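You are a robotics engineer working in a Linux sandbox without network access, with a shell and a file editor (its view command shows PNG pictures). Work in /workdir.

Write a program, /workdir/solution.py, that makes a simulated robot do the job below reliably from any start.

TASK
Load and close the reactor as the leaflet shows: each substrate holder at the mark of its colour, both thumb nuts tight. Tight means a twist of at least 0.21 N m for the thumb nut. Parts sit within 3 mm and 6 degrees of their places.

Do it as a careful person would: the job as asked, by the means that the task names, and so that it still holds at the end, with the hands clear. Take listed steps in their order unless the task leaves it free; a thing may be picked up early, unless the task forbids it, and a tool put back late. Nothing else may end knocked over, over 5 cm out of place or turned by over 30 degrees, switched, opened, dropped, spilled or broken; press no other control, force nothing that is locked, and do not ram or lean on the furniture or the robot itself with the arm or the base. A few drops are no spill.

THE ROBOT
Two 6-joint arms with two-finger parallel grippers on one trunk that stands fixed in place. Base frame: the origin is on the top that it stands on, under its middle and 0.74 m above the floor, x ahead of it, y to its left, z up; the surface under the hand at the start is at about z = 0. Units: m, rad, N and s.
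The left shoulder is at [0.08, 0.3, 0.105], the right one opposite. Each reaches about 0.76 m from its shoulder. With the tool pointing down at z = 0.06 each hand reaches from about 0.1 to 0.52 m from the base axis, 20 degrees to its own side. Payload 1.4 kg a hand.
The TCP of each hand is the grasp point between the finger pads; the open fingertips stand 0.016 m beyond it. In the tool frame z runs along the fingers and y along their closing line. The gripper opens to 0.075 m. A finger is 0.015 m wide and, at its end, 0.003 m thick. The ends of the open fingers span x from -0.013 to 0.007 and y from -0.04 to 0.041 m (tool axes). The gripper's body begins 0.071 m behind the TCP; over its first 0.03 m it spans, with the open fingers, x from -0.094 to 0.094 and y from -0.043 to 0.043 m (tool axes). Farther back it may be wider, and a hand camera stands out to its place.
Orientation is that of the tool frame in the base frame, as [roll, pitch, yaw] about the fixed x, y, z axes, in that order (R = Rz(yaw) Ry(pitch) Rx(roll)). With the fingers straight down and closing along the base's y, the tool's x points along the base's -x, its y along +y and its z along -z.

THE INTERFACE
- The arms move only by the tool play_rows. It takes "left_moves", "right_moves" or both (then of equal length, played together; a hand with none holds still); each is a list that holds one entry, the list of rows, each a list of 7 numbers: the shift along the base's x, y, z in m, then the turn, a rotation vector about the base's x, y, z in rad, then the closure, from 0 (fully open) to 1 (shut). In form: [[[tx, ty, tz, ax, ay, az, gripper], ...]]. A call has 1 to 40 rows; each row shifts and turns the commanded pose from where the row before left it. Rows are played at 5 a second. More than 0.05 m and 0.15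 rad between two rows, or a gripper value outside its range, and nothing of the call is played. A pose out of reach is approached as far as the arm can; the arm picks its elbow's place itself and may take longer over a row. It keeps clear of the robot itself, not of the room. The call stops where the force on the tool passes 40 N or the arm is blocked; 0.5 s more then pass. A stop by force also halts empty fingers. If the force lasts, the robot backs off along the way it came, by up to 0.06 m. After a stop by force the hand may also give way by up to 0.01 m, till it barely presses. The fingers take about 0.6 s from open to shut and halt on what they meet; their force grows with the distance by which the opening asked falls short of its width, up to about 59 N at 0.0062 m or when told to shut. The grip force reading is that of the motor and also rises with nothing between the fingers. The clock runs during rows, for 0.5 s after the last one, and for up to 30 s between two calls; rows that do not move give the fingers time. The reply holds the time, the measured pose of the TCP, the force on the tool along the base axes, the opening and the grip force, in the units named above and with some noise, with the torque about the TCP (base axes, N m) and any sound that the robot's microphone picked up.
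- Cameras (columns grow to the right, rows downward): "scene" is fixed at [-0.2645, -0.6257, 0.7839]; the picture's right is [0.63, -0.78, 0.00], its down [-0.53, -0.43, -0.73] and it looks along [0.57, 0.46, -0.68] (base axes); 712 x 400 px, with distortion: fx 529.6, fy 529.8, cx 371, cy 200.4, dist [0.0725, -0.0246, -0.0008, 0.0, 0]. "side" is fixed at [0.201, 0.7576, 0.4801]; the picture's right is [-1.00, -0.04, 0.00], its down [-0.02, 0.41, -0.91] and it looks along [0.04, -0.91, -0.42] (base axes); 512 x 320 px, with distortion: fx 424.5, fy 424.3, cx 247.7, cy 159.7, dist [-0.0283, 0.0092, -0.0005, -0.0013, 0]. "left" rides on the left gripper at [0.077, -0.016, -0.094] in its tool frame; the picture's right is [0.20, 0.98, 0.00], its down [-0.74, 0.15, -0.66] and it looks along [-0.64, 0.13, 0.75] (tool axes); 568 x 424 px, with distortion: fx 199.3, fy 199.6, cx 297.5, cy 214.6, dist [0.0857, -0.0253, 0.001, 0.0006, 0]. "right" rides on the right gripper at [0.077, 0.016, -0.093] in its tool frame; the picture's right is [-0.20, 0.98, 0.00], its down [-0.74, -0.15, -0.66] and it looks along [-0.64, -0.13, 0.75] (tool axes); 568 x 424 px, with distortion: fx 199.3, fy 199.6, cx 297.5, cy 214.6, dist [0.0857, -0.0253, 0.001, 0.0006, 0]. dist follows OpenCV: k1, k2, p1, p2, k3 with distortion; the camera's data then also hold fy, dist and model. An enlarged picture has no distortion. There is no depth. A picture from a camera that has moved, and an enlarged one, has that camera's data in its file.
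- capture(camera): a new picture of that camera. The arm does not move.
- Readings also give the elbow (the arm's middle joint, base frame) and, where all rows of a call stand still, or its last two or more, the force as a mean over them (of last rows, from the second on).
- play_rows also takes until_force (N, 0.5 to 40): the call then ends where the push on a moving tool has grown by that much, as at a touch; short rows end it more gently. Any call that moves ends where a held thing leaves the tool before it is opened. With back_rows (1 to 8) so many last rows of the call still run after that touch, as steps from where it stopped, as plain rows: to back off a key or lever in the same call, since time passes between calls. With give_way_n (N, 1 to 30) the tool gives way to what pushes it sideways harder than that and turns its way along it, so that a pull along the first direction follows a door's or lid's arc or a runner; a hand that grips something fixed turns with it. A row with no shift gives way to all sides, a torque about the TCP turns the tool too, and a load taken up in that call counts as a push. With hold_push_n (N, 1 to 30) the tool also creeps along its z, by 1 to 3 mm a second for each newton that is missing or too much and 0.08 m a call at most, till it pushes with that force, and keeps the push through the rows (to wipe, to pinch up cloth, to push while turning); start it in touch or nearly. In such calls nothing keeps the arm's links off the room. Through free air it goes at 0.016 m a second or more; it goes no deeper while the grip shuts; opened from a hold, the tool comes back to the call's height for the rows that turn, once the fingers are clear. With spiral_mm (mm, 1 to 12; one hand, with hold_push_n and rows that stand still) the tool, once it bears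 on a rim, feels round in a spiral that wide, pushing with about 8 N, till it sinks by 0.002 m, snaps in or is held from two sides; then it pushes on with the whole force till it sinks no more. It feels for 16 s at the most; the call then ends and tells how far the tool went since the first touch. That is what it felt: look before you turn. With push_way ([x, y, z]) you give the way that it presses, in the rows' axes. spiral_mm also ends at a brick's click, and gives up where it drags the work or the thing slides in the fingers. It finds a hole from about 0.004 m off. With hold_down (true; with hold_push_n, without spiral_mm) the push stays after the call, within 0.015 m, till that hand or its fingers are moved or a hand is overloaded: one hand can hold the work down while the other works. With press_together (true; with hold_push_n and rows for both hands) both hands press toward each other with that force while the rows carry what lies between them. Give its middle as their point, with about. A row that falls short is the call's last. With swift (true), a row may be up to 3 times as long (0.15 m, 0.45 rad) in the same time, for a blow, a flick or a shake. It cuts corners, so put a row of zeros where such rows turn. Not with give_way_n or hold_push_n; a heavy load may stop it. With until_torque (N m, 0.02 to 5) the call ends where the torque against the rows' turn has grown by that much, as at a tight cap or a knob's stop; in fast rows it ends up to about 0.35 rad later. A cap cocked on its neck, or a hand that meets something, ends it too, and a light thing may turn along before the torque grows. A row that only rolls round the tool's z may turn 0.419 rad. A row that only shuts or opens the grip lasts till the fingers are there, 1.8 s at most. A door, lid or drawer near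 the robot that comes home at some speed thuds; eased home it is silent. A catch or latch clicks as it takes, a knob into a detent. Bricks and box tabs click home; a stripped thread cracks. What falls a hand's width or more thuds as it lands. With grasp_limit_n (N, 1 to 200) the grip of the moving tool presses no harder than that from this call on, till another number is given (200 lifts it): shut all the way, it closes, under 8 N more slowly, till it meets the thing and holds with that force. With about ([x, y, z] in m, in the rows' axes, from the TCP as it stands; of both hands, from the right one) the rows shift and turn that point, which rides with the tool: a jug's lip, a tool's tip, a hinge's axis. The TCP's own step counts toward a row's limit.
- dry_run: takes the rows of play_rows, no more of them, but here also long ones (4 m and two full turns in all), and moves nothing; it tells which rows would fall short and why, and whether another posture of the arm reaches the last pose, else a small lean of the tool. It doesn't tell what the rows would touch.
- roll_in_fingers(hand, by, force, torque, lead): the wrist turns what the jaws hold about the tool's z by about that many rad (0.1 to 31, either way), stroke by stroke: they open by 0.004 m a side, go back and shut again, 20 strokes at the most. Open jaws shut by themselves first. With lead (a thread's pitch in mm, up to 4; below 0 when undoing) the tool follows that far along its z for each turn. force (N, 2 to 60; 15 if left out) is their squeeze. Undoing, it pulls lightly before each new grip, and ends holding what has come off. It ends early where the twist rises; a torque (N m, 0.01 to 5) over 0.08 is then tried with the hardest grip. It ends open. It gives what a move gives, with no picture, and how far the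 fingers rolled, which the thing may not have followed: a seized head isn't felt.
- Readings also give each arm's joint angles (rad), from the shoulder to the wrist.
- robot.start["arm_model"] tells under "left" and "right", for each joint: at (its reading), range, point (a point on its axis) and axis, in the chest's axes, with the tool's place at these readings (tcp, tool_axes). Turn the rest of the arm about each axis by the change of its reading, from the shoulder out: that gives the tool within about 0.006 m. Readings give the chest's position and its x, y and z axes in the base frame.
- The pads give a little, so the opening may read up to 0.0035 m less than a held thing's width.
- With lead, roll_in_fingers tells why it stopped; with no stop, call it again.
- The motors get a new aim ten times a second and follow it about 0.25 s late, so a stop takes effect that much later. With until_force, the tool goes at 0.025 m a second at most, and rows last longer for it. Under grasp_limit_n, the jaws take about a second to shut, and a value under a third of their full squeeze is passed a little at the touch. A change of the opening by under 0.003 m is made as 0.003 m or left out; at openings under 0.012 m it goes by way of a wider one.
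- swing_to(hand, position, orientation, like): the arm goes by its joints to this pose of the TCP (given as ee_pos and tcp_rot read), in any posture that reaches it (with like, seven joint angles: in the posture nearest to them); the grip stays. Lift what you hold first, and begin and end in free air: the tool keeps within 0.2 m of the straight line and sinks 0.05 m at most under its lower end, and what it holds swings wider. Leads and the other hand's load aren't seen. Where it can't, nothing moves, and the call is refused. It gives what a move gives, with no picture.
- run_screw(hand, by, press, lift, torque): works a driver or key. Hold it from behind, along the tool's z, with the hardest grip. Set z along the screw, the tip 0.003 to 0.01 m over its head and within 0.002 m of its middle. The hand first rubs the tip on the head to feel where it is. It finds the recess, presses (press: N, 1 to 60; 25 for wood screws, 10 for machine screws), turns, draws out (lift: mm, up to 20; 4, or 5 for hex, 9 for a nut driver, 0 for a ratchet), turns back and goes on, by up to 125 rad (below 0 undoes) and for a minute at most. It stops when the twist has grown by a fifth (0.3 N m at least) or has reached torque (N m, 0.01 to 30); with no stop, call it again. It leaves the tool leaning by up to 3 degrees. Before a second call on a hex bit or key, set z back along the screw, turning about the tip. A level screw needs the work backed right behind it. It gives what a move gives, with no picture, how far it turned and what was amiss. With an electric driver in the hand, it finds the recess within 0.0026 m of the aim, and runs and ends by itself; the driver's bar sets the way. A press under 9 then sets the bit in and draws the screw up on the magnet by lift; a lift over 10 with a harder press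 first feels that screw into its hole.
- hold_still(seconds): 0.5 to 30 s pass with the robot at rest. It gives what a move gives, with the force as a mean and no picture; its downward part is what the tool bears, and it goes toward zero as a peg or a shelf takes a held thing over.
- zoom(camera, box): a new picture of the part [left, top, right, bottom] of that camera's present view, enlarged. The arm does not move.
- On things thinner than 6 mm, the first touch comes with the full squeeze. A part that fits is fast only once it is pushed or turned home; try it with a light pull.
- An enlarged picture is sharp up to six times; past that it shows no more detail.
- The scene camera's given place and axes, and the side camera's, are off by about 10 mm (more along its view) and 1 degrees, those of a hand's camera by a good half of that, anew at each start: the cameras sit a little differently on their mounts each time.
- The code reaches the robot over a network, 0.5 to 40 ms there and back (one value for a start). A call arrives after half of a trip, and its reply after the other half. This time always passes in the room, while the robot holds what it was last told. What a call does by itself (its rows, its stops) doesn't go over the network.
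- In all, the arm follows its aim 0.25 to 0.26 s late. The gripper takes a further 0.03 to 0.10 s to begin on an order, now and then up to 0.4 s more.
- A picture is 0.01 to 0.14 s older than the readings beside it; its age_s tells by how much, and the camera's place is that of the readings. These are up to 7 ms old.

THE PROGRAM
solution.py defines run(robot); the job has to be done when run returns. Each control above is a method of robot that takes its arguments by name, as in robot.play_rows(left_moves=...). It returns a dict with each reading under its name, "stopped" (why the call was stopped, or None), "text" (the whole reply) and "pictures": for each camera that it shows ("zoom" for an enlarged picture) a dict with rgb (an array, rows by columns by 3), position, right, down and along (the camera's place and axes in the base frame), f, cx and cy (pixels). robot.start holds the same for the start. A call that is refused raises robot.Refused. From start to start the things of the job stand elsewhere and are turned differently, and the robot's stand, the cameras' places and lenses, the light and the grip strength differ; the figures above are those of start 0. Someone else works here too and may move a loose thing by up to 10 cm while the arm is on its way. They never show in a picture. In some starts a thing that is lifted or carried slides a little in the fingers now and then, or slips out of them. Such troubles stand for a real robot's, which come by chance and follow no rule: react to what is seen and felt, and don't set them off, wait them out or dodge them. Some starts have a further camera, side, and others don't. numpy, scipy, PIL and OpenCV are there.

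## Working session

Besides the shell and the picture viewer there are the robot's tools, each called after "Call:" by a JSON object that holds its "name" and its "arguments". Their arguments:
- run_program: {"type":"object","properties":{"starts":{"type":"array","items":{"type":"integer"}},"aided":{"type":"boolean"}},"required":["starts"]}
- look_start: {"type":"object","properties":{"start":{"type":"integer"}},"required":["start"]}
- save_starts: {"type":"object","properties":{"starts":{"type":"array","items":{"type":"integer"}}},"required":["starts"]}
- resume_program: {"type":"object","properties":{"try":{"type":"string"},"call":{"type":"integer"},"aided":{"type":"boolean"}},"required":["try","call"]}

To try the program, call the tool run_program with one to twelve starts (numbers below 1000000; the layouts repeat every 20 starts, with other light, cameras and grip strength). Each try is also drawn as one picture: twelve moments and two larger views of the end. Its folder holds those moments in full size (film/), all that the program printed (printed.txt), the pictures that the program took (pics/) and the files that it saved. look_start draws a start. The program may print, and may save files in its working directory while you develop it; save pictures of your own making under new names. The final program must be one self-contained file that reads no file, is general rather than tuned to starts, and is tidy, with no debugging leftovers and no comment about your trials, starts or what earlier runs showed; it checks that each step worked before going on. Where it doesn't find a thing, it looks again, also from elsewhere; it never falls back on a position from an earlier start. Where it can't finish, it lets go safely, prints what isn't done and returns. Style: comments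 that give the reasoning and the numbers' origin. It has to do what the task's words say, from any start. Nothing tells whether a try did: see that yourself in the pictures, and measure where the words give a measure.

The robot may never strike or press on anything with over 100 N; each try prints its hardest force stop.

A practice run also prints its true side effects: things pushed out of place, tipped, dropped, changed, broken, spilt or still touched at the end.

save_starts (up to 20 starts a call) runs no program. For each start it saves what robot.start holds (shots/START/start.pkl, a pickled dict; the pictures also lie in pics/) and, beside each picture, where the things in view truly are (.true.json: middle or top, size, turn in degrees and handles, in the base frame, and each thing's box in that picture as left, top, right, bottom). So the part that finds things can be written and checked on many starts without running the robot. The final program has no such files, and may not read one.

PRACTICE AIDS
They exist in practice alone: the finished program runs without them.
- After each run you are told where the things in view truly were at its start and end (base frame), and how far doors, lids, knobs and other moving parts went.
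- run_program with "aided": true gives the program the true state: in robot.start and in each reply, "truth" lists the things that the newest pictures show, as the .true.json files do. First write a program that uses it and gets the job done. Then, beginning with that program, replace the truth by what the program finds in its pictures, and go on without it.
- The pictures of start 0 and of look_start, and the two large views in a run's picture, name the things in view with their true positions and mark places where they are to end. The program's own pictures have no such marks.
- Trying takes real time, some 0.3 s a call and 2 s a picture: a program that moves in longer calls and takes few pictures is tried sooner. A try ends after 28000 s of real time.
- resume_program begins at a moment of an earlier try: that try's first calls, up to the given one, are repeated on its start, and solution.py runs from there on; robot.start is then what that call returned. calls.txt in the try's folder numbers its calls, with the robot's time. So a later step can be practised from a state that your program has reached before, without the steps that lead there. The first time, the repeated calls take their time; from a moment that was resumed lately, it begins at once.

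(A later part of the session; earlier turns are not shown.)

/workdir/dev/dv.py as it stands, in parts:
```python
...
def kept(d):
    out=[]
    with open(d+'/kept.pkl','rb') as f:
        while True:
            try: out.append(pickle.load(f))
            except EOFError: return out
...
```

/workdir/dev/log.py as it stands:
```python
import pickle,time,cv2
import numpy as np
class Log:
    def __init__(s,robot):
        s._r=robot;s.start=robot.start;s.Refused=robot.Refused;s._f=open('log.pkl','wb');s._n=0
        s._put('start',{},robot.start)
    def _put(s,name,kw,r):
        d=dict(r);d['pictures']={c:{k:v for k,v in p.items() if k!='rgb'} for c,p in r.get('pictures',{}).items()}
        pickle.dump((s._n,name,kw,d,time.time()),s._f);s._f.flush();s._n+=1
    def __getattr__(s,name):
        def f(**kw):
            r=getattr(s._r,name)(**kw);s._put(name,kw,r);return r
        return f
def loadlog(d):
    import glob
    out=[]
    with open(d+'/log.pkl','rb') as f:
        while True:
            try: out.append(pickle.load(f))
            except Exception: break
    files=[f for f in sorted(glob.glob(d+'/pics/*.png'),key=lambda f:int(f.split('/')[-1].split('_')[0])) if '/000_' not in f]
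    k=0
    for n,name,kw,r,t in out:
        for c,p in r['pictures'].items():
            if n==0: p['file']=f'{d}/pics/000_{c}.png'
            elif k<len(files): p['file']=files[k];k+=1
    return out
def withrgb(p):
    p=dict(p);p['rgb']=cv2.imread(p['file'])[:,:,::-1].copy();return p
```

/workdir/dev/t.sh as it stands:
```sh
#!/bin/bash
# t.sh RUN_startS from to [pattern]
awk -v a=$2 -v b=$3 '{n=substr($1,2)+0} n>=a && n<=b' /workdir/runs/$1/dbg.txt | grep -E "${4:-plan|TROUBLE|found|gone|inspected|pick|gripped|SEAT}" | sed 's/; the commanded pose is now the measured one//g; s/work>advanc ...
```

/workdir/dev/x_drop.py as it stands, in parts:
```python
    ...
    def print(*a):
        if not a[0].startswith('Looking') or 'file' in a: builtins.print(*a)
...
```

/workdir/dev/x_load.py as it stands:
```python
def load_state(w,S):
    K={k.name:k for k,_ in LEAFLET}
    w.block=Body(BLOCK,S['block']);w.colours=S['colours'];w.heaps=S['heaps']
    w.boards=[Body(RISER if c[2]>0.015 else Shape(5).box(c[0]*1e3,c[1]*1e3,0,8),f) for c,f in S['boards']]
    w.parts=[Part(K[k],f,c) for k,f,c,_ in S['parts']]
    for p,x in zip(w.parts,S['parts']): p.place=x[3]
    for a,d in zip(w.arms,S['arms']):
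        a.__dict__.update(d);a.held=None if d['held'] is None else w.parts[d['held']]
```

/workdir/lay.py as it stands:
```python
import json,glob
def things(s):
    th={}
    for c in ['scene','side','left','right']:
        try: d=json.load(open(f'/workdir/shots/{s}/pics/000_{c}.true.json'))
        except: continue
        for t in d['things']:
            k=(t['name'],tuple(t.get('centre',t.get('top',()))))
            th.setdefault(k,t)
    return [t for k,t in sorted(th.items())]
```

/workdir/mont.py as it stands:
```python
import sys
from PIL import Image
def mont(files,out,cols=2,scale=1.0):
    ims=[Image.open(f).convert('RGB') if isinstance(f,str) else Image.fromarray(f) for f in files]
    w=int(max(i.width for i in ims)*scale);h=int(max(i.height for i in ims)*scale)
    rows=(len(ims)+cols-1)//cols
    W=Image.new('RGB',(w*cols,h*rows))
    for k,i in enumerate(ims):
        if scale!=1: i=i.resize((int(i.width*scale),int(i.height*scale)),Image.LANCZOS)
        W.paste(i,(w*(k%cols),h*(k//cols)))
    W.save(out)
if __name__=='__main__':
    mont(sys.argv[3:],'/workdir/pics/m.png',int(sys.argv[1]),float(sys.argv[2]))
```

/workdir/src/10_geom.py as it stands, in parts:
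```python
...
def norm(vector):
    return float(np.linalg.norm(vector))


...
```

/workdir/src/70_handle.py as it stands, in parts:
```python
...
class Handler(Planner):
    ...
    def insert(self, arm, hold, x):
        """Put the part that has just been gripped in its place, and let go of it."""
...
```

Call:
{"name": "run_program", "arguments": {"starts": [120,122,124,125,126,129,130,132,133,134,137,139], "aided": false}}

```text
start 120: the program ran to its end; ended at 1943 s after 1071 calls; force stops 0; side effects: none; picture: runs/034_start120/film.png
truly, at the start (base frame, m): reactor block middle [0.291, -0.193, 0.058], turned 179.0 degrees; white liner middle [0.416, 0.227, 0.034], turned 11.0 degrees; blue substrate holder middle [0.24, 0.14, 0.038], turned -96.0 degrees; liner lid middle [0.298, 0.206, 0.021], turned -179.0 degrees; white liner middle [0.389, 0.124, 0.034], turned -96.0 degrees; orange substrate holder middle [0.232, 0.068, 0.038], turned -96.0 degrees; liner lid middle [0.315, 0.132, 0.021], turned -96.0 degrees; white liner middle [0.381, 0.051, 0.034], turned -96.0 degrees; green substrate holder middle [0.248, 0.213, 0.038], turned -96.0 degrees; liner lid middle [0.306, 0.06, 0.021], turned -96.0 degrees; clamp bar middle [0.353, -0.397, 0.024], turned -82.0 degrees; disc spring pack middle [0.218, -0.315, 0.014], turned -123.0 degrees; disc spring pack middle [0.3, -0.407, 0.014], turned -101.0 degrees; thumb nut middle [0.232, -0.491, 0.017], turned -163.0 degrees; thumb nut middle [0.3, -0.505, 0.017], turned -16.0 degrees; clamp board middle [0.304, -0.404, 0.01], turned -82.0 degrees
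truly, at the end (base frame, m): reactor block middle [0.291, -0.194, 0.058], turned 179.0 degrees; white liner middle [0.235, -0.193, 0.046], turned -60.0 degrees; blue substrate holder middle [0.348, -0.195, 0.054], turned -146.0 degrees; liner lid middle [0.235, -0.194, 0.077], turned -163.0 degrees; white liner middle [0.291, -0.194, 0.046], turned 114.0 degrees; orange substrate holder middle [0.291, -0.193, 0.054], turned -101.0 degrees; liner lid middle [0.292, -0.193, 0.077], turned -130.0 degrees; white liner middle [0.347, -0.195, 0.046], turned -128.0 degrees; green substrate holder middle [0.235, -0.192, 0.054], turned 169.0 degrees; liner lid middle [0.347, -0.195, 0.077], turned -125.0 degrees; clamp bar middle [0.291, -0.194, 0.093], turned 0.0 degrees; disc spring pack middle [0.388, -0.194, 0.103], turned 64.0 degrees; disc spring pack middle [0.193, -0.193, 0.103], turned 29.0 degrees; thumb nut middle [0.193, -0.192, 0.117], turned 159.0 degrees; thumb nut middle [0.389, -0.195, 0.117], turned 85.0 degrees; blue t-shirt middle [0.237, 0.423, 0.044], its own corners (two of the hem, then the upper outer ends) [[0.143, 0.414, 0.003], [0.247, 0.441, 0.002], [0.156, 0.294, 0.012], [0.168, 0.482, 0.001]], the middle of its top edge [0.347, 0.39, 0.005], 12% lying open
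The reactor is loaded and closed.

start 122: the program ran to its end; ended at 1871 s after 1110 calls; force stops 0; side effects: none; picture: runs/034_start122/film.png
truly, at the start (base frame, m): reactor block middle [0.339, -0.022, 0.058], turned 13.0 degrees; white liner middle [0.461, 0.328, 0.034], turned 66.0 degrees; blue substrate holder middle [0.286, 0.221, 0.038], turned -89.0 degrees; liner lid middle [0.379, 0.296, 0.021], turned -89.0 degrees; white liner middle [0.434, 0.251, 0.034], turned -6.0 degrees; orange substrate holder middle [0.271, 0.147, 0.038], turned 171.0 degrees; liner lid middle [0.361, 0.222, 0.021], turned -89.0 degrees; white liner middle [0.437, 0.15, 0.034], turned -89.0 degrees; green substrate holder middle [0.3, 0.282, 0.038], turned 150.0 degrees; liner lid middle [0.362, 0.149, 0.021], turned -89.0 degrees; clamp bar middle [0.402, -0.336, 0.024], turned -87.0 degrees; disc spring pack middle [0.317, -0.221, 0.014], turned -43.0 degrees; disc spring pack middle [0.246, -0.267, 0.006], turned 36.0 degrees; thumb nut middle [0.243, -0.328, 0.009], turned -18.0 degrees; thumb nut middle [0.316, -0.43, 0.017], turned -87.0 degrees; clamp board middle [0.352, -0.338, 0.01], turned -87.0 degrees
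truly, at the end (base frame, m): reactor block middle [0.339, -0.022, 0.058], turned 13.0 degrees; white liner middle [0.394, -0.009, 0.046], turned 38.0 degrees; blue substrate holder middle [0.284, -0.033, 0.054], turned 87.0 degrees; liner lid middle [0.394, -0.008, 0.078], turned 21.0 degrees; white liner middle [0.339, -0.022, 0.046], turned -42.0 degrees; liner lid middle [0.339, -0.022, 0.077], turned -117.0 degrees; white liner middle [0.284, -0.034, 0.046], turned -127.0 degrees; green substrate holder middle [0.394, -0.01, 0.054], turned 116.0 degrees; liner lid middle [0.284, -0.035, 0.077], turned -108.0 degrees; clamp bar middle [0.339, -0.022, 0.093], turned 13.0 degrees; disc spring pack middle [0.244, -0.045, 0.102], turned 8.0 degrees; disc spring pack middle [0.435, 0.0, 0.103], turned 105.0 degrees; thumb nut middle [0.244, -0.044, 0.117], turned 36.0 degrees; thumb nut middle [0.434, 0.0, 0.118], turned -150.0 degrees; blue t-shirt middle [0.287, 0.523, 0.044], its own corners (two of the hem, then the upper outer ends) [[0.193, 0.514, 0.003], [0.297, 0.541, 0.002], [0.206, 0.394, 0.012], [0.218, 0.582, 0.001]], the middle of its top edge [0.397, 0.49, 0.005], 12% lying open; clamp board middle [0.352, -0.341, 0.01], turned -87.0 degrees
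Looking again: the liner has been moved.
Looking again: the spring pack is not where it was.
The reactor is loaded and closed.

start 124: the program ran to its end; ended at 1830 s after 1011 calls; force stops 0; side effects: none; picture: runs/034_start124/film.png
truly, at the start (base frame, m): reactor block middle [0.273, -0.151, 0.058], turned -6.0 degrees; white liner middle [0.391, 0.216, 0.034], turned -93.0 degrees; blue substrate holder middle [0.243, 0.134, 0.038], turned 14.0 degrees; liner lid middle [0.316, 0.22, 0.021], turned -93.0 degrees; white liner middle [0.41, 0.133, 0.034], turned 177.0 degrees; orange substrate holder middle [0.251, 0.082, 0.038], turned -111.0 degrees; liner lid middle [0.312, 0.147, 0.021], turned -93.0 degrees; white liner middle [0.383, 0.071, 0.034], turned -93.0 degrees; green substrate holder middle [0.241, 0.224, 0.038], turned -93.0 degrees; liner lid middle [0.309, 0.074, 0.021], turned -93.0 degrees; clamp bar middle [0.336, -0.426, 0.024], turned -90.0 degrees; disc spring pack middle [0.259, -0.304, 0.014], turned 28.0 degrees; disc spring pack middle [0.223, -0.453, 0.014], turned -80.0 degrees; thumb nut middle [0.408, -0.401, 0.009], turned -74.0 degrees; thumb nut middle [0.282, -0.514, 0.017], turned -143.0 degrees; liner board middle [0.312, 0.147, 0.004], turned -93.0 degrees
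truly, at the end (base frame, m): reactor block middle [0.273, -0.151, 0.058], turned -6.0 degrees; white liner middle [0.328, -0.156, 0.046], turned -174.0 degrees; blue substrate holder middle [0.216, -0.144, 0.054], turned -35.0 degrees; liner lid middle [0.328, -0.157, 0.078], turned 45.0 degrees; white liner middle [0.273, -0.15, 0.046], turned 132.0 degrees; orange substrate holder middle [0.273, -0.149, 0.054], turned 58.0 degrees; liner lid middle [0.273, -0.151, 0.078], turned -130.0 degrees; white liner middle [0.217, -0.145, 0.046], turned -128.0 degrees; green substrate holder middle [0.329, -0.157, 0.054], turned -67.0 degrees; liner lid middle [0.217, -0.145, 0.078], turned -6.0 degrees; clamp bar middle [0.274, -0.151, 0.094], turned -7.0 degrees; disc spring pack middle [0.176, -0.14, 0.103], turned 106.0 degrees; disc spring pack middle [0.371, -0.161, 0.103], turned 173.0 degrees; thumb nut middle [0.175, -0.14, 0.118], turned 143.0 degrees; thumb nut middle [0.37, -0.161, 0.118], turned -33.0 degrees; blue t-shirt middle [0.237, 0.423, 0.044], its own corners (two of the hem, then the upper outer ends) [[0.143, 0.414, 0.003], [0.247, 0.441, 0.002], [0.156, 0.294, 0.012], [0.168, 0.482, 0.001]], the middle of its top edge [0.347, 0.39, 0.005], 12% lying open
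Looking again: the liner has been moved.
The reactor is loaded and closed.

start 125: the program ran to its end; ended at 1840 s after 1020 calls; force stops 0; side effects: none; picture: runs/034_start125/film.png
truly, at the start (base frame, m): reactor block middle [0.348, -0.086, 0.058], turned -2.0 degrees; white liner middle [0.443, 0.331, 0.034], turned 10.0 degrees; blue substrate holder middle [0.253, 0.216, 0.038], turned 108.0 degrees; liner lid middle [0.362, 0.301, 0.021], turned -144.0 degrees; white liner middle [0.445, 0.253, 0.034], turned 90.0 degrees; orange substrate holder middle [0.247, 0.145, 0.038], turned -52.0 degrees; liner lid middle [0.351, 0.221, 0.021], turned -88.0 degrees; white liner middle [0.429, 0.152, 0.034], turned -88.0 degrees; green substrate holder middle [0.25, 0.294, 0.038], turned 140.0 degrees; liner lid middle [0.328, 0.149, 0.021], turned -91.0 degrees; clamp bar middle [0.41, -0.336, 0.024], turned -94.0 degrees; disc spring pack middle [0.337, -0.209, 0.014], turned 141.0 degrees; disc spring pack middle [0.262, -0.352, 0.011], turned -54.0 degrees; thumb nut middle [0.36, -0.344, 0.017], turned -165.0 degrees; thumb nut middle [0.314, -0.42, 0.017], turned -94.0 degrees; clamp board middle [0.36, -0.333, 0.01], turned -94.0 degrees
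truly, at the end (base frame, m): reactor block middle [0.348, -0.086, 0.058], turned -1.0 degrees; white liner middle [0.404, -0.087, 0.046], turned -134.0 degrees; blue substrate holder middle [0.293, -0.085, 0.054], turned 31.0 degrees; liner lid middle [0.404, -0.086, 0.077], turned -85.0 degrees; white liner middle [0.348, -0.085, 0.046], turned 33.0 degrees; orange substrate holder middle [0.348, -0.086, 0.054], turned -82.0 degrees; liner lid middle [0.349, -0.085, 0.077], turned -63.0 degrees; white liner middle [0.292, -0.084, 0.046], turned -138.0 degrees; green substrate holder middle [0.405, -0.088, 0.054], turned -97.0 degrees; liner lid middle [0.292, -0.084, 0.077], turned 87.0 degrees; clamp bar middle [0.349, -0.085, 0.093], turned -1.0 degrees; disc spring pack middle [0.251, -0.083, 0.103], turned 102.0 degrees; disc spring pack middle [0.447, -0.088, 0.103], turned -77.0 degrees; thumb nut middle [0.25, -0.083, 0.117], turned -66.0 degrees; thumb nut middle [0.446, -0.088, 0.117], turned 85.0 degrees; blue t-shirt middle [0.287, 0.523, 0.044], its own corners (two of the hem, then the upper outer ends) [[0.193, 0.514, 0.003], [0.297, 0.541, 0.002], [0.206, 0.394, 0.012], [0.218, 0.582, 0.001]], the middle of its top edge [0.397, 0.49, 0.005], 12% lying open
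The reactor is loaded and closed.

start 126: the program ran to its end; ended at 1809 s after 1013 calls; force stops 0; side effects: none; picture: runs/034_start126/film.png
truly, at the start (base frame, m): reactor block middle [0.26, -0.101, 0.058], turned 121.0 degrees; white liner middle [0.406, 0.231, 0.034], turned -98.0 degrees; blue substrate holder middle [0.243, 0.162, 0.038], turned -104.0 degrees; liner lid middle [0.307, 0.254, 0.021], turned -180.0 degrees; white liner middle [0.374, 0.183, 0.034], turned -98.0 degrees; orange substrate holder middle [0.19, 0.138, 0.038], turned -147.0 degrees; liner lid middle [0.3, 0.193, 0.021], turned -98.0 degrees; white liner middle [0.364, 0.111, 0.034], turned -98.0 degrees; green substrate holder middle [0.223, 0.278, 0.038], turned -137.0 degrees; liner lid middle [0.29, 0.121, 0.021], turned -98.0 degrees; clamp bar middle [0.371, -0.383, 0.024], turned -89.0 degrees; disc spring pack middle [0.252, -0.275, 0.014], turned -36.0 degrees; disc spring pack middle [0.302, -0.389, 0.014], turned -88.0 degrees; thumb nut middle [0.238, -0.423, 0.017], turned 136.0 degrees; thumb nut middle [0.304, -0.481, 0.017], turned 16.0 degrees; reactor leaflet middle [0.56, -0.299, 0.133], turned -93.0 degrees
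truly, at the end (base frame, m): reactor block middle [0.26, -0.101, 0.058], turned 121.0 degrees; white liner middle [0.231, -0.052, 0.046], turned -7.0 degrees; blue substrate holder middle [0.289, -0.148, 0.054], turned -157.0 degrees; liner lid middle [0.231, -0.052, 0.077], turned -138.0 degrees; white liner middle [0.26, -0.101, 0.046], turned -160.0 degrees; orange substrate holder middle [0.26, -0.101, 0.054], turned 54.0 degrees; liner lid middle [0.26, -0.101, 0.077], turned -165.0 degrees; white liner middle [0.289, -0.149, 0.046], turned 179.0 degrees; green substrate holder middle [0.231, -0.052, 0.054], turned -124.0 degrees; liner lid middle [0.289, -0.149, 0.078], turned 86.0 degrees; clamp bar middle [0.259, -0.101, 0.093], turned -59.0 degrees; disc spring pack middle [0.311, -0.186, 0.103], turned 109.0 degrees; disc spring pack middle [0.21, -0.018, 0.102], turned 147.0 degrees; thumb nut middle [0.31, -0.185, 0.118], turned 175.0 degrees; thumb nut middle [0.21, -0.017, 0.117], turned 177.0 degrees; blue t-shirt middle [0.237, 0.473, 0.044], its own corners (two of the hem, then the upper outer ends) [[0.143, 0.464, 0.003], [0.247, 0.491, 0.002], [0.156, 0.344, 0.012], [0.168, 0.532, 0.001]], the middle of its top edge [0.347, 0.44, 0.005], 12% lying open
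The reactor is loaded and closed.

start 129: the program ran to its end; ended at 1760 s after 1033 calls; force stops 0; side effects: none; picture: runs/034_start129/film.png
truly, at the start (base frame, m): reactor block middle [0.36, -0.052, 0.058], turned -170.0 degrees; white liner middle [0.38, 0.243, 0.034], turned -87.0 degrees; blue substrate holder middle [0.211, 0.161, 0.038], turned 4.0 degrees; liner lid middle [0.292, 0.247, 0.021], turned -85.0 degrees; white liner middle [0.373, 0.181, 0.034], turned -85.0 degrees; orange substrate holder middle [0.244, 0.123, 0.038], turned -168.0 degrees; liner lid middle [0.298, 0.175, 0.021], turned -85.0 degrees; white liner middle [0.379, 0.108, 0.034], turned -85.0 degrees; green substrate holder middle [0.209, 0.257, 0.038], turned -152.0 degrees; liner lid middle [0.304, 0.102, 0.021], turned -85.0 degrees; clamp bar middle [0.362, -0.371, 0.024], turned -82.0 degrees; disc spring pack middle [0.292, -0.286, 0.014], turned 102.0 degrees; disc spring pack middle [0.221, -0.331, 0.014], turned 154.0 degrees; thumb nut middle [0.252, -0.42, 0.017], turned -163.0 degrees; thumb nut middle [0.196, -0.462, 0.009], turned -70.0 degrees; clamp board middle [0.313, -0.378, 0.01], turned -82.0 degrees
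truly, at the end (base frame, m): reactor block middle [0.36, -0.052, 0.058], turned -170.0 degrees; white liner middle [0.304, -0.061, 0.046], turned 70.0 degrees; blue substrate holder middle [0.416, -0.043, 0.054], turned -50.0 degrees; liner lid middle [0.304, -0.061, 0.078], turned 73.0 degrees; white liner middle [0.36, -0.052, 0.046], turned -126.0 degrees; orange substrate holder middle [0.36, -0.051, 0.054], turned 169.0 degrees; liner lid middle [0.36, -0.051, 0.078], turned -118.0 degrees; white liner middle [0.415, -0.043, 0.046], turned -105.0 degrees; green substrate holder middle [0.305, -0.062, 0.054], turned 115.0 degrees; liner lid middle [0.415, -0.043, 0.078], turned -100.0 degrees; clamp bar middle [0.359, -0.052, 0.094], turned 10.0 degrees; disc spring pack middle [0.264, -0.068, 0.103], turned -44.0 degrees; disc spring pack middle [0.457, -0.035, 0.103], turned -106.0 degrees; thumb nut middle [0.456, -0.036, 0.118], turned 58.0 degrees; thumb nut middle [0.263, -0.068, 0.118], turned 135.0 degrees; blue t-shirt middle [0.237, 0.473, 0.044], its own corners (two of the hem, then the upper outer ends) [[0.143, 0.464, 0.003], [0.247, 0.491, 0.002], [0.156, 0.344, 0.012], [0.168, 0.532, 0.001]], the middle of its top edge [0.347, 0.44, 0.005], 12% lying open
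Looking again: the spring pack is not where it was.
The reactor is loaded and closed.

start 130: the program ran to its end; ended at 1996 s after 1103 calls; force stops 0; side effects: none; picture: runs/034_start130/film.png
truly, at the start (base frame, m): reactor block middle [0.354, -0.241, 0.058], turned -2.0 degrees; white liner middle [0.465, 0.271, 0.018], turned 178.0 degrees; blue substrate holder middle [0.407, 0.161, 0.038], turned 112.0 degrees; liner lid middle [0.264, 0.12, 0.021], turned 98.0 degrees; white liner middle [0.503, 0.096, 0.018], turned 82.0 degrees; orange substrate holder middle [0.28, 0.047, 0.038], turned -90.0 degrees; liner lid middle [0.355, 0.12, 0.021], turned -90.0 degrees; white liner middle [0.43, 0.047, 0.034], turned -90.0 degrees; green substrate holder middle [0.262, 0.206, 0.038], turned -133.0 degrees; liner lid middle [0.368, 0.046, 0.021], turned -116.0 degrees; clamp bar middle [0.4, -0.443, 0.024], turned -88.0 degrees; disc spring pack middle [0.242, -0.335, 0.006], turned 68.0 degrees; disc spring pack middle [0.447, -0.422, 0.011], turned -139.0 degrees; thumb nut middle [0.349, -0.463, 0.017], turned -49.0 degrees; thumb nut middle [0.266, -0.522, 0.017], turned 71.0 degrees; blue t-shirt middle [0.287, 0.423, 0.044], its own corners (two of the hem, then the upper outer ends) [[0.193, 0.414, 0.003], [0.297, 0.441, 0.002], [0.206, 0.294, 0.012], [0.218, 0.482, 0.001]], the middle of its top edge [0.397, 0.39, 0.005], 12% lying open
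truly, at the end (base frame, m): reactor block middle [0.354, -0.24, 0.058], turned -2.0 degrees; white liner middle [0.41, -0.242, 0.046], turned 125.0 degrees; blue substrate holder middle [0.298, -0.239, 0.054], turned -72.0 degrees; liner lid middle [0.41, -0.242, 0.077], turned 128.0 degrees; white liner middle [0.354, -0.241, 0.046], turned 62.0 degrees; orange substrate holder middle [0.354, -0.241, 0.054], turned -137.0 degrees; liner lid middle [0.354, -0.241, 0.077], turned -105.0 degrees; white liner middle [0.298, -0.238, 0.046], turned -151.0 degrees; liner lid middle [0.298, -0.238, 0.077], turned -106.0 degrees; clamp bar middle [0.354, -0.241, 0.093], turned -1.0 degrees; disc spring pack middle [0.452, -0.243, 0.103], turned 5.0 degrees; disc spring pack middle [0.256, -0.238, 0.102], turned -89.0 degrees; thumb nut middle [0.256, -0.237, 0.117], turned 89.0 degrees; thumb nut middle [0.452, -0.243, 0.117], turned 94.0 degrees; blue t-shirt middle [0.287, 0.423, 0.044], its own corners (two of the hem, then the upper outer ends) [[0.193, 0.414, 0.003], [0.297, 0.441, 0.002], [0.206, 0.294, 0.012], [0.218, 0.482, 0.001]], the middle of its top edge [0.397, 0.39, 0.005], 12% lying open; clamp board middle [0.349, -0.448, 0.01], turned -87.0 degrees
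The reactor is loaded and closed.

start 132: the program ran to its end; ended at 3471 s after 1456 calls; force stops 0; side effects: none; picture: runs/034_start132/film.png
truly, at the start (base frame, m): reactor block middle [0.318, -0.089, 0.058], turned -107.0 degrees; white liner middle [0.383, 0.269, 0.034], turned -88.0 degrees; blue substrate holder middle [0.252, 0.201, 0.038], turned -44.0 degrees; liner lid middle [0.308, 0.266, 0.021], turned -88.0 degrees; white liner middle [0.419, 0.206, 0.034], turned 178.0 degrees; orange substrate holder middle [0.206, 0.141, 0.038], turned -107.0 degrees; liner lid middle [0.311, 0.193, 0.021], turned -88.0 degrees; white liner middle [0.389, 0.123, 0.034], turned -88.0 degrees; green substrate holder middle [0.22, 0.281, 0.038], turned -147.0 degrees; liner lid middle [0.297, 0.12, 0.021], turned 2.0 degrees; clamp bar middle [0.367, -0.429, 0.024], turned -89.0 degrees; disc spring pack middle [0.268, -0.269, 0.006], turned 128.0 degrees; disc spring pack middle [0.244, -0.378, 0.014], turned 9.0 degrees; thumb nut middle [0.321, -0.423, 0.017], turned 6.0 degrees; thumb nut middle [0.191, -0.429, 0.009], turned -66.0 degrees; reactor leaflet middle [0.573, -0.301, 0.133], turned -89.0 degrees
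truly, at the end (base frame, m): reactor block middle [0.318, -0.089, 0.058], turned -107.0 degrees; white liner middle [0.302, -0.142, 0.046], turned -120.0 degrees; liner lid middle [0.318, -0.088, 0.077], turned -115.0 degrees; white liner middle [0.318, -0.089, 0.046], turned 127.0 degrees; liner lid middle [0.311, 0.193, 0.021], turned -88.0 degrees; white liner middle [0.333, -0.035, 0.046], turned 32.0 degrees; green substrate holder middle [0.301, -0.142, 0.054], turned -62.0 degrees; liner lid middle [0.333, -0.035, 0.077], turned -178.0 degrees; clamp bar middle [0.367, -0.429, 0.024], turned -89.0 degrees; disc spring pack middle [0.268, -0.269, 0.006], turned 128.0 degrees; disc spring pack middle [0.244, -0.378, 0.014], turned 9.0 degrees; thumb nut middle [0.321, -0.423, 0.017], turned 6.0 degrees; thumb nut middle [0.191, -0.429, 0.009], turned -66.0 degrees; blue t-shirt middle [0.237, 0.473, 0.044], its own corners (two of the hem, then the upper outer ends) [[0.143, 0.464, 0.003], [0.247, 0.491, 0.002], [0.156, 0.344, 0.012], [0.168, 0.532, 0.001]], the middle of its top edge [0.347, 0.44, 0.005], 12% lying open; clamp board middle [0.317, -0.429, 0.01], turned -89.0 degrees; yellow lens cloth middle [0.23, -0.682, 0.022], its own corners [[0.196, -0.601, 0.001], [0.187, -0.674, 0.018], [0.246, -0.815, 0.001], [0.199, -0.698, 0.028]], 18% lying open
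Giving up: a lid is nowhere to be seen.
Not done: 1 x lid not in place.
Not done: 1 x clamp bar not in place.
Not done: 2 x spring pack not in place.
Not done: 2 x thumb nut not in place.
Not done: the thumb nuts are not tight.

start 133: the program ran to its end; ended at 2250 s after 1227 calls; force stops 0; side effects: none; picture: runs/034_start133/film.png
truly, at the start (base frame, m): reactor block middle [0.295, -0.017, 0.058], turned -36.0 degrees; white liner middle [0.38, 0.293, 0.034], turned -90.0 degrees; blue substrate holder middle [0.292, 0.275, 0.038], turned -66.0 degrees; liner lid middle [0.286, 0.339, 0.018], turned 175.0 degrees; white liner middle [0.38, 0.22, 0.034], turned -90.0 degrees; orange substrate holder middle [0.23, 0.227, 0.038], turned 25.0 degrees; liner lid middle [0.305, 0.22, 0.021], turned -90.0 degrees; white liner middle [0.38, 0.147, 0.034], turned -90.0 degrees; green substrate holder middle [0.223, 0.317, 0.038], turned 24.0 degrees; liner lid middle [0.305, 0.147, 0.021], turned -90.0 degrees; clamp bar middle [0.345, -0.335, 0.024], turned -90.0 degrees; disc spring pack middle [0.223, -0.217, 0.014], turned -77.0 degrees; disc spring pack middle [0.232, -0.273, 0.014], turned 99.0 degrees; thumb nut middle [0.395, -0.366, 0.01], turned -51.0 degrees; thumb nut middle [0.282, -0.392, 0.017], turned 74.0 degrees; reactor leaflet middle [0.551, -0.292, 0.133], turned -93.0 degrees
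truly, at the end (base frame, m): reactor block middle [0.295, -0.017, 0.058], turned -36.0 degrees; white liner middle [0.34, -0.05, 0.046], turned -112.0 degrees; blue substrate holder middle [0.25, 0.016, 0.054], turned 103.0 degrees; liner lid middle [0.34, -0.05, 0.077], turned -11.0 degrees; white liner middle [0.295, -0.017, 0.046], turned -135.0 degrees; orange substrate holder middle [0.295, -0.016, 0.054], turned 149.0 degrees; liner lid middle [0.295, -0.017, 0.077], turned -113.0 degrees; white liner middle [0.25, 0.016, 0.046], turned 42.0 degrees; green substrate holder middle [0.341, -0.049, 0.054], turned -78.0 degrees; liner lid middle [0.249, 0.016, 0.077], turned -138.0 degrees; clamp bar middle [0.296, -0.017, 0.093], turned -36.0 degrees; disc spring pack middle [0.217, 0.041, 0.103], turned 28.0 degrees; disc spring pack middle [0.374, -0.074, 0.103], turned 58.0 degrees; thumb nut middle [0.374, -0.075, 0.117], turned 176.0 degrees; thumb nut middle [0.216, 0.041, 0.117], turned -69.0 degrees; blue t-shirt middle [0.237, 0.523, 0.044], its own corners (two of the hem, then the upper outer ends) [[0.143, 0.514, 0.003], [0.247, 0.541, 0.002], [0.156, 0.394, 0.012], [0.168, 0.582, 0.001]], the middle of its top edge [0.347, 0.49, 0.005], 12% lying open
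Looking again: the clamp bar is not where it was.
Looking again: the clamp bar is not in its place.
Looking again: the clamp bar is not in its place.
Looking again: the spring pack has been moved.
Looking again: the right arm stopped: stopped in row 8 (right hand): the held thing left the tool; the commanded pose is now the measured one.
The reactor is loaded and closed.

start 134: the program ran to its end; ended at 1785 s after 1012 calls; force stops 0; side effects: none; picture: runs/034_start134/film.png
truly, at the start (base frame, m): reactor block middle [0.315, 0.008, 0.058], turned -127.0 degrees; white liner middle [0.435, 0.38, 0.034], turned -169.0 degrees; blue substrate holder middle [0.305, 0.277, 0.038], turned -85.0 degrees; liner lid middle [0.376, 0.372, 0.021], turned -81.0 degrees; white liner middle [0.439, 0.28, 0.034], turned -152.0 degrees; orange substrate holder middle [0.311, 0.205, 0.038], turned -85.0 degrees; liner lid middle [0.379, 0.283, 0.021], turned -85.0 degrees; white liner middle [0.46, 0.217, 0.034], turned -85.0 degrees; green substrate holder middle [0.298, 0.35, 0.038], turned -85.0 degrees; liner lid middle [0.385, 0.211, 0.021], turned -85.0 degrees; clamp bar middle [0.414, -0.266, 0.024], turned -82.0 degrees; disc spring pack middle [0.291, -0.186, 0.014], turned -161.0 degrees; disc spring pack middle [0.371, -0.3, 0.014], turned 108.0 degrees; thumb nut middle [0.329, -0.303, 0.017], turned -82.0 degrees; thumb nut middle [0.287, -0.354, 0.017], turned 12.0 degrees; liner board middle [0.379, 0.283, 0.004], turned -85.0 degrees
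truly, at the end (base frame, m): reactor block middle [0.315, 0.008, 0.058], turned -127.0 degrees; white liner middle [0.281, -0.037, 0.046], turned 118.0 degrees; blue substrate holder middle [0.348, 0.052, 0.054], turned -114.0 degrees; liner lid middle [0.281, -0.037, 0.078], turned -132.0 degrees; white liner middle [0.314, 0.008, 0.046], turned 159.0 degrees; orange substrate holder middle [0.314, 0.007, 0.054], turned -120.0 degrees; liner lid middle [0.314, 0.008, 0.077], turned 72.0 degrees; white liner middle [0.349, 0.052, 0.046], turned -127.0 degrees; green substrate holder middle [0.28, -0.037, 0.054], turned -164.0 degrees; liner lid middle [0.348, 0.053, 0.077], turned 93.0 degrees; clamp bar middle [0.314, 0.008, 0.093], turned 53.0 degrees; disc spring pack middle [0.256, -0.07, 0.103], turned 15.0 degrees; disc spring pack middle [0.373, 0.086, 0.102], turned -169.0 degrees; thumb nut middle [0.374, 0.086, 0.117], turned 155.0 degrees; thumb nut middle [0.256, -0.07, 0.118], turned 28.0 degrees; blue t-shirt middle [0.287, 0.573, 0.044], its own corners (two of the hem, then the upper outer ends) [[0.193, 0.564, 0.003], [0.297, 0.591, 0.002], [0.206, 0.444, 0.012], [0.218, 0.632, 0.001]], the middle of its top edge [0.397, 0.54, 0.005], 12% lying open
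Looking again: the lid has been moved.
The reactor is loaded and closed.

start 137: the program ran to its end; ended at 2216 s after 1279 calls; force stops 0; side effects: none; picture: runs/034_start137/film.png
truly, at the start (base frame, m): reactor block middle [0.374, -0.206, 0.058], turned 100.0 degrees; white liner middle [0.425, 0.172, 0.034], turned -85.0 degrees; blue substrate holder middle [0.281, 0.087, 0.038], turned -85.0 degrees; liner lid middle [0.365, 0.162, 0.021], turned 2.0 degrees; white liner middle [0.503, 0.13, 0.018], turned -81.0 degrees; orange substrate holder middle [0.265, 0.014, 0.038], turned -125.0 degrees; liner lid middle [0.356, 0.093, 0.021], turned -85.0 degrees; white liner middle [0.436, 0.026, 0.034], turned -85.0 degrees; green substrate holder middle [0.249, 0.14, 0.038], turned 117.0 degrees; liner lid middle [0.362, 0.021, 0.021], turned -85.0 degrees; clamp bar middle [0.395, -0.485, 0.024], turned -90.0 degrees; disc spring pack middle [0.336, -0.376, 0.014], turned 44.0 degrees; disc spring pack middle [0.456, -0.523, 0.006], turned 125.0 degrees; thumb nut middle [0.248, -0.467, 0.013], turned -106.0 degrees; thumb nut middle [0.272, -0.575, 0.017], turned 47.0 degrees; blue t-shirt middle [0.287, 0.373, 0.044], its own corners (two of the hem, then the upper outer ends) [[0.193, 0.364, 0.003], [0.297, 0.391, 0.002], [0.206, 0.244, 0.012], [0.218, 0.432, 0.001]], the middle of its top edge [0.397, 0.34, 0.005], 12% lying open
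truly, at the end (base frame, m): reactor block middle [0.375, -0.206, 0.058], turned 101.0 degrees; white liner middle [0.374, -0.206, 0.046], turned 76.0 degrees; blue substrate holder middle [0.386, -0.262, 0.054], turned -145.0 degrees; liner lid middle [0.364, -0.151, 0.077], turned 142.0 degrees; white liner middle [0.364, -0.151, 0.046], turned 25.0 degrees; orange substrate holder middle [0.375, -0.206, 0.054], turned -169.0 degrees; liner lid middle [0.374, -0.207, 0.077], turned -118.0 degrees; white liner middle [0.385, -0.261, 0.046], turned -60.0 degrees; green substrate holder middle [0.364, -0.15, 0.054], turned 74.0 degrees; liner lid middle [0.385, -0.261, 0.077], turned -125.0 degrees; clamp bar middle [0.375, -0.207, 0.093], turned -79.0 degrees; disc spring pack middle [0.355, -0.11, 0.103], turned -112.0 degrees; disc spring pack middle [0.394, -0.302, 0.103], turned 139.0 degrees; thumb nut middle [0.356, -0.11, 0.117], turned 53.0 degrees; thumb nut middle [0.393, -0.303, 0.117], turned 150.0 degrees; blue t-shirt middle [0.287, 0.373, 0.044], its own corners (two of the hem, then the upper outer ends) [[0.193, 0.364, 0.003], [0.297, 0.391, 0.002], [0.206, 0.244, 0.012], [0.218, 0.432, 0.001]], the middle of its top edge [0.397, 0.34, 0.005], 12% lying open
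Looking again: the left arm stopped: stopped in row 8 (left hand): the held thing left the tool; the commanded pose is now the measured one.
The reactor is loaded and closed.

start 139: the program ran to its end; ended at 1793 s after 980 calls; force stops 0; side effects: none; picture: runs/034_start139/film.png
truly, at the start (base frame, m): reactor block middle [0.328, -0.044, 0.058], turned 78.0 degrees; white liner middle [0.45, 0.322, 0.034], turned -173.0 degrees; blue substrate holder middle [0.303, 0.195, 0.038], turned 56.0 degrees; liner lid middle [0.328, 0.338, 0.019], turned -55.0 degrees; white liner middle [0.43, 0.22, 0.034], turned -90.0 degrees; orange substrate holder middle [0.253, 0.162, 0.038], turned -173.0 degrees; liner lid middle [0.355, 0.22, 0.021], turned -90.0 degrees; white liner middle [0.43, 0.147, 0.034], turned -90.0 degrees; green substrate holder middle [0.304, 0.263, 0.038], turned -87.0 degrees; liner lid middle [0.355, 0.147, 0.021], turned -90.0 degrees; clamp bar middle [0.388, -0.334, 0.024], turned -89.0 degrees; disc spring pack middle [0.312, -0.216, 0.014], turned 8.0 degrees; disc spring pack middle [0.25, -0.247, 0.014], turned -150.0 degrees; thumb nut middle [0.251, -0.405, 0.017], turned -99.0 degrees; thumb nut middle [0.299, -0.426, 0.017], turned -89.0 degrees; clamp board middle [0.338, -0.335, 0.01], turned -89.0 degrees
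truly, at the end (base frame, m): reactor block middle [0.327, -0.044, 0.058], turned 78.0 degrees; white liner middle [0.34, 0.011, 0.046], turned -70.0 degrees; blue substrate holder middle [0.315, -0.1, 0.054], turned -23.0 degrees; liner lid middle [0.339, 0.01, 0.077], turned -24.0 degrees; white liner middle [0.327, -0.044, 0.046], turned 18.0 degrees; liner lid middle [0.326, -0.044, 0.077], turned -117.0 degrees; white liner middle [0.315, -0.099, 0.046], turned 92.0 degrees; green substrate holder middle [0.341, 0.011, 0.054], turned 21.0 degrees; liner lid middle [0.315, -0.099, 0.078], turned -113.0 degrees; clamp bar middle [0.327, -0.043, 0.093], turned 77.0 degrees; disc spring pack middle [0.305, -0.14, 0.103], turned 172.0 degrees; disc spring pack middle [0.348, 0.052, 0.102], turned 164.0 degrees; thumb nut middle [0.306, -0.14, 0.118], turned -170.0 degrees; thumb nut middle [0.349, 0.051, 0.117], turned 141.0 degrees; blue t-shirt middle [0.287, 0.523, 0.044], its own corners (two of the hem, then the upper outer ends) [[0.193, 0.514, 0.003], [0.297, 0.541, 0.002], [0.206, 0.394, 0.012], [0.218, 0.582, 0.001]], the middle of its top edge [0.397, 0.49, 0.005], 12% lying open; clamp board middle [0.338, -0.335, 0.01], turned -89.0 degrees
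Looking again: the liner has been moved.
The reactor is loaded and closed.
```

```bash
cd /workdir; W=140 dev/t.sh 034_start132 0 330 "found|gone|TROUBLE|table|plan" | head -40;  W=140 dev/t.sh 034_start132 0 1500 "confirm|comb" | grep -v None | head -20; python - <<'E'
import sys;sys.path.insert(0,'dev')
from dv import *
K=kept('runs/034_start132')
print([(n,x[0],x[1],(x[2]*1e3).round().astype(int).tolist()) for nm,n,x in K if nm=='spot' and norm(x[2][:2]-[.311,.193])<.035][:14])
print([n for nm,n,x in K if nm=='overview' and norm(x[:2]-[.311,.193])<.13])
E
```

```text
[34 58s] table [-14.53 -9.57] 389
[61 117s] table [-13.61 -7.86] 377
[64 120s] found blue holder [245. 204.86 34.9 ] [ 0. -0.02 1. ] 0.9794
[66 120s] found orange holder [199.47 141.69 38.41] [ 0.01 -0.01 1. ] 0.9466
[67 120s] found green holder [211.77 283.84 37.97] [ 0. -0. 1.] 0.8066
[68 120s] found lid [292.02 122.1 18.06] [-0.01 -0. 1. ] 0.9697
[69 120s] found liner [384.35 125.68 33.7 ] [ 0. -0. 1.] 0.999
[71 120s] found liner [300.02 189.3 34.26] [ 0.01 -0. -1. ] 0.7141
[76 154s] found liner [412.24 209.85 33.78] [ 0. -0. 1.] 0.9874
[81 161s] found lid [301.19 270.1 21.53] [-0. -0. 1.] 0.9011
[82 161s] found liner [376.43 273.65 35.12] [-0. -0.01 1. ] 0.9586
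[100 177s] found spring pack [260.7 564.49 9.98] [ 0.09 0.24 -0.97] 0.6996
[112 238s] found clamp bar [ 363.93 -434.06 13.11] [0.07 0.03 1. ] 0.8364
[114 238s] found spring pack [ 241.83 -381.12 13.21] [-0. 0. 1.] 0.9968
[123 253s] found thumb nut [ 321.83 -426.05 11.66] [-0.2 -0.14 0.97] 1
[124 253s] found thumb nut [ 188.08 -434.94 7.77] [0. 0. 1.] 0.9853
[128 257s] found spring pack [ 265.59 -270.39 4.65] [-0.04 0.06 -1. ] 0.9886
[112 238s] confirm clamp bar [ 365.52 -432.22 24. ] (0.8364140440470877, False, np.False_)
[145 290s] comb lid [0.44 0.43 0.35 0.32 0.3 0.28]
[147 290s] confirm lid [271.18 -94.92 31.89] (0.7512446481285365, True, np.False_)
[151 303s] comb lid [0.51 0.39 0.37 0.37 0.35 0.31]
[152 303s] confirm lid [303.01 197.95 28.81] (0.9657534246575342, True, np.False_)
[168 322s] comb lid [0.28 0.27 0.26 0.25 0.23 0.23]
[172 383s] comb lid [0.53 0.38 0.35 0.33 0.33 0.32]
[177 400s] comb lid [0.49 0.46 0.37 0.34 0.33 0.31]
[186 416s] comb lid [0.64 0.47 0.37 0.33 0.31 0.3 ]
[187 416s] confirm lid [306.08 197.12 20.5 ] (0.9383096079649538, True, np.False_)
[191 433s] comb lid [0.47 0.42 0.41 0.36 0.34 0.32]
[200 445s] comb lid [0.52 0.48 0.48 0.36 0.32 0.29]
[208 465s] comb lid [0.57 0.44 0.41 0.39 0.34 0.34]
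[209 465s] confirm lid [305.28 195.16 20.5 ] (0.9195814495454786, True, np.False_)
[224 477s] comb lid [0.38 0.35 0.34 0.3 0.28 0.26]
[228 524s] comb lid [0.37 0.37 0.35 0.34 0.34 0.33]
[242 540s] comb lid [0.29 0.27 0.26 0.26 0.22 0.21]
[249 575s] comb lid [0.45 0.38 0.38 0.37 0.35 0.32]
[250 575s] confirm lid [ 394.87 -342.63 29.69] (0.7145086099320599, False, np.True_)
[251 575s] confirm lid [ 402.87 -528.63 29.69] (0.7296684791854726, False, np.True_)
[(71, 'grey', ['lid', 'liner', 'spring pack', 'thumb nut'], [295, 195, 23]), (78, 'grey', ['spring pack'], [311, 213, 23]), (86, 'grey', ['spring pack'], [325, 195, 23]), (87, 'grey', ['spring pack'], [323, 199, 23]), (88, 'grey', ['spring pack'], [321, 205, 23]), (184, 'grey', ['spring pack'], [319, 207, 23]), (185, 'grey', ['spring pack'], [313, 211, 23]), (186, 'grey', ['spring pack'], [324, 199, 23]), (359, 'grey', ['spring pack', 'thumb nut'], [312, 211, 23]), (361, 'grey', ['spring pack'], [303, 213, 23]), (890, 'grey', ['spring pack'], [323, 200, 23]), (891, 'grey', ['spring pack'], [321, 204, 23]), (1037, 'grey', ['liner', 'spring pack', 'thumb nut'], [321, 203, 23]), (1039, 'grey', ['spring pack'], [314, 211, 23])]
[63, 84, 149, 182, 299, 318, 855, 889, 906, 993, 1145, 1178, 1202, 1303, 1334]
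```

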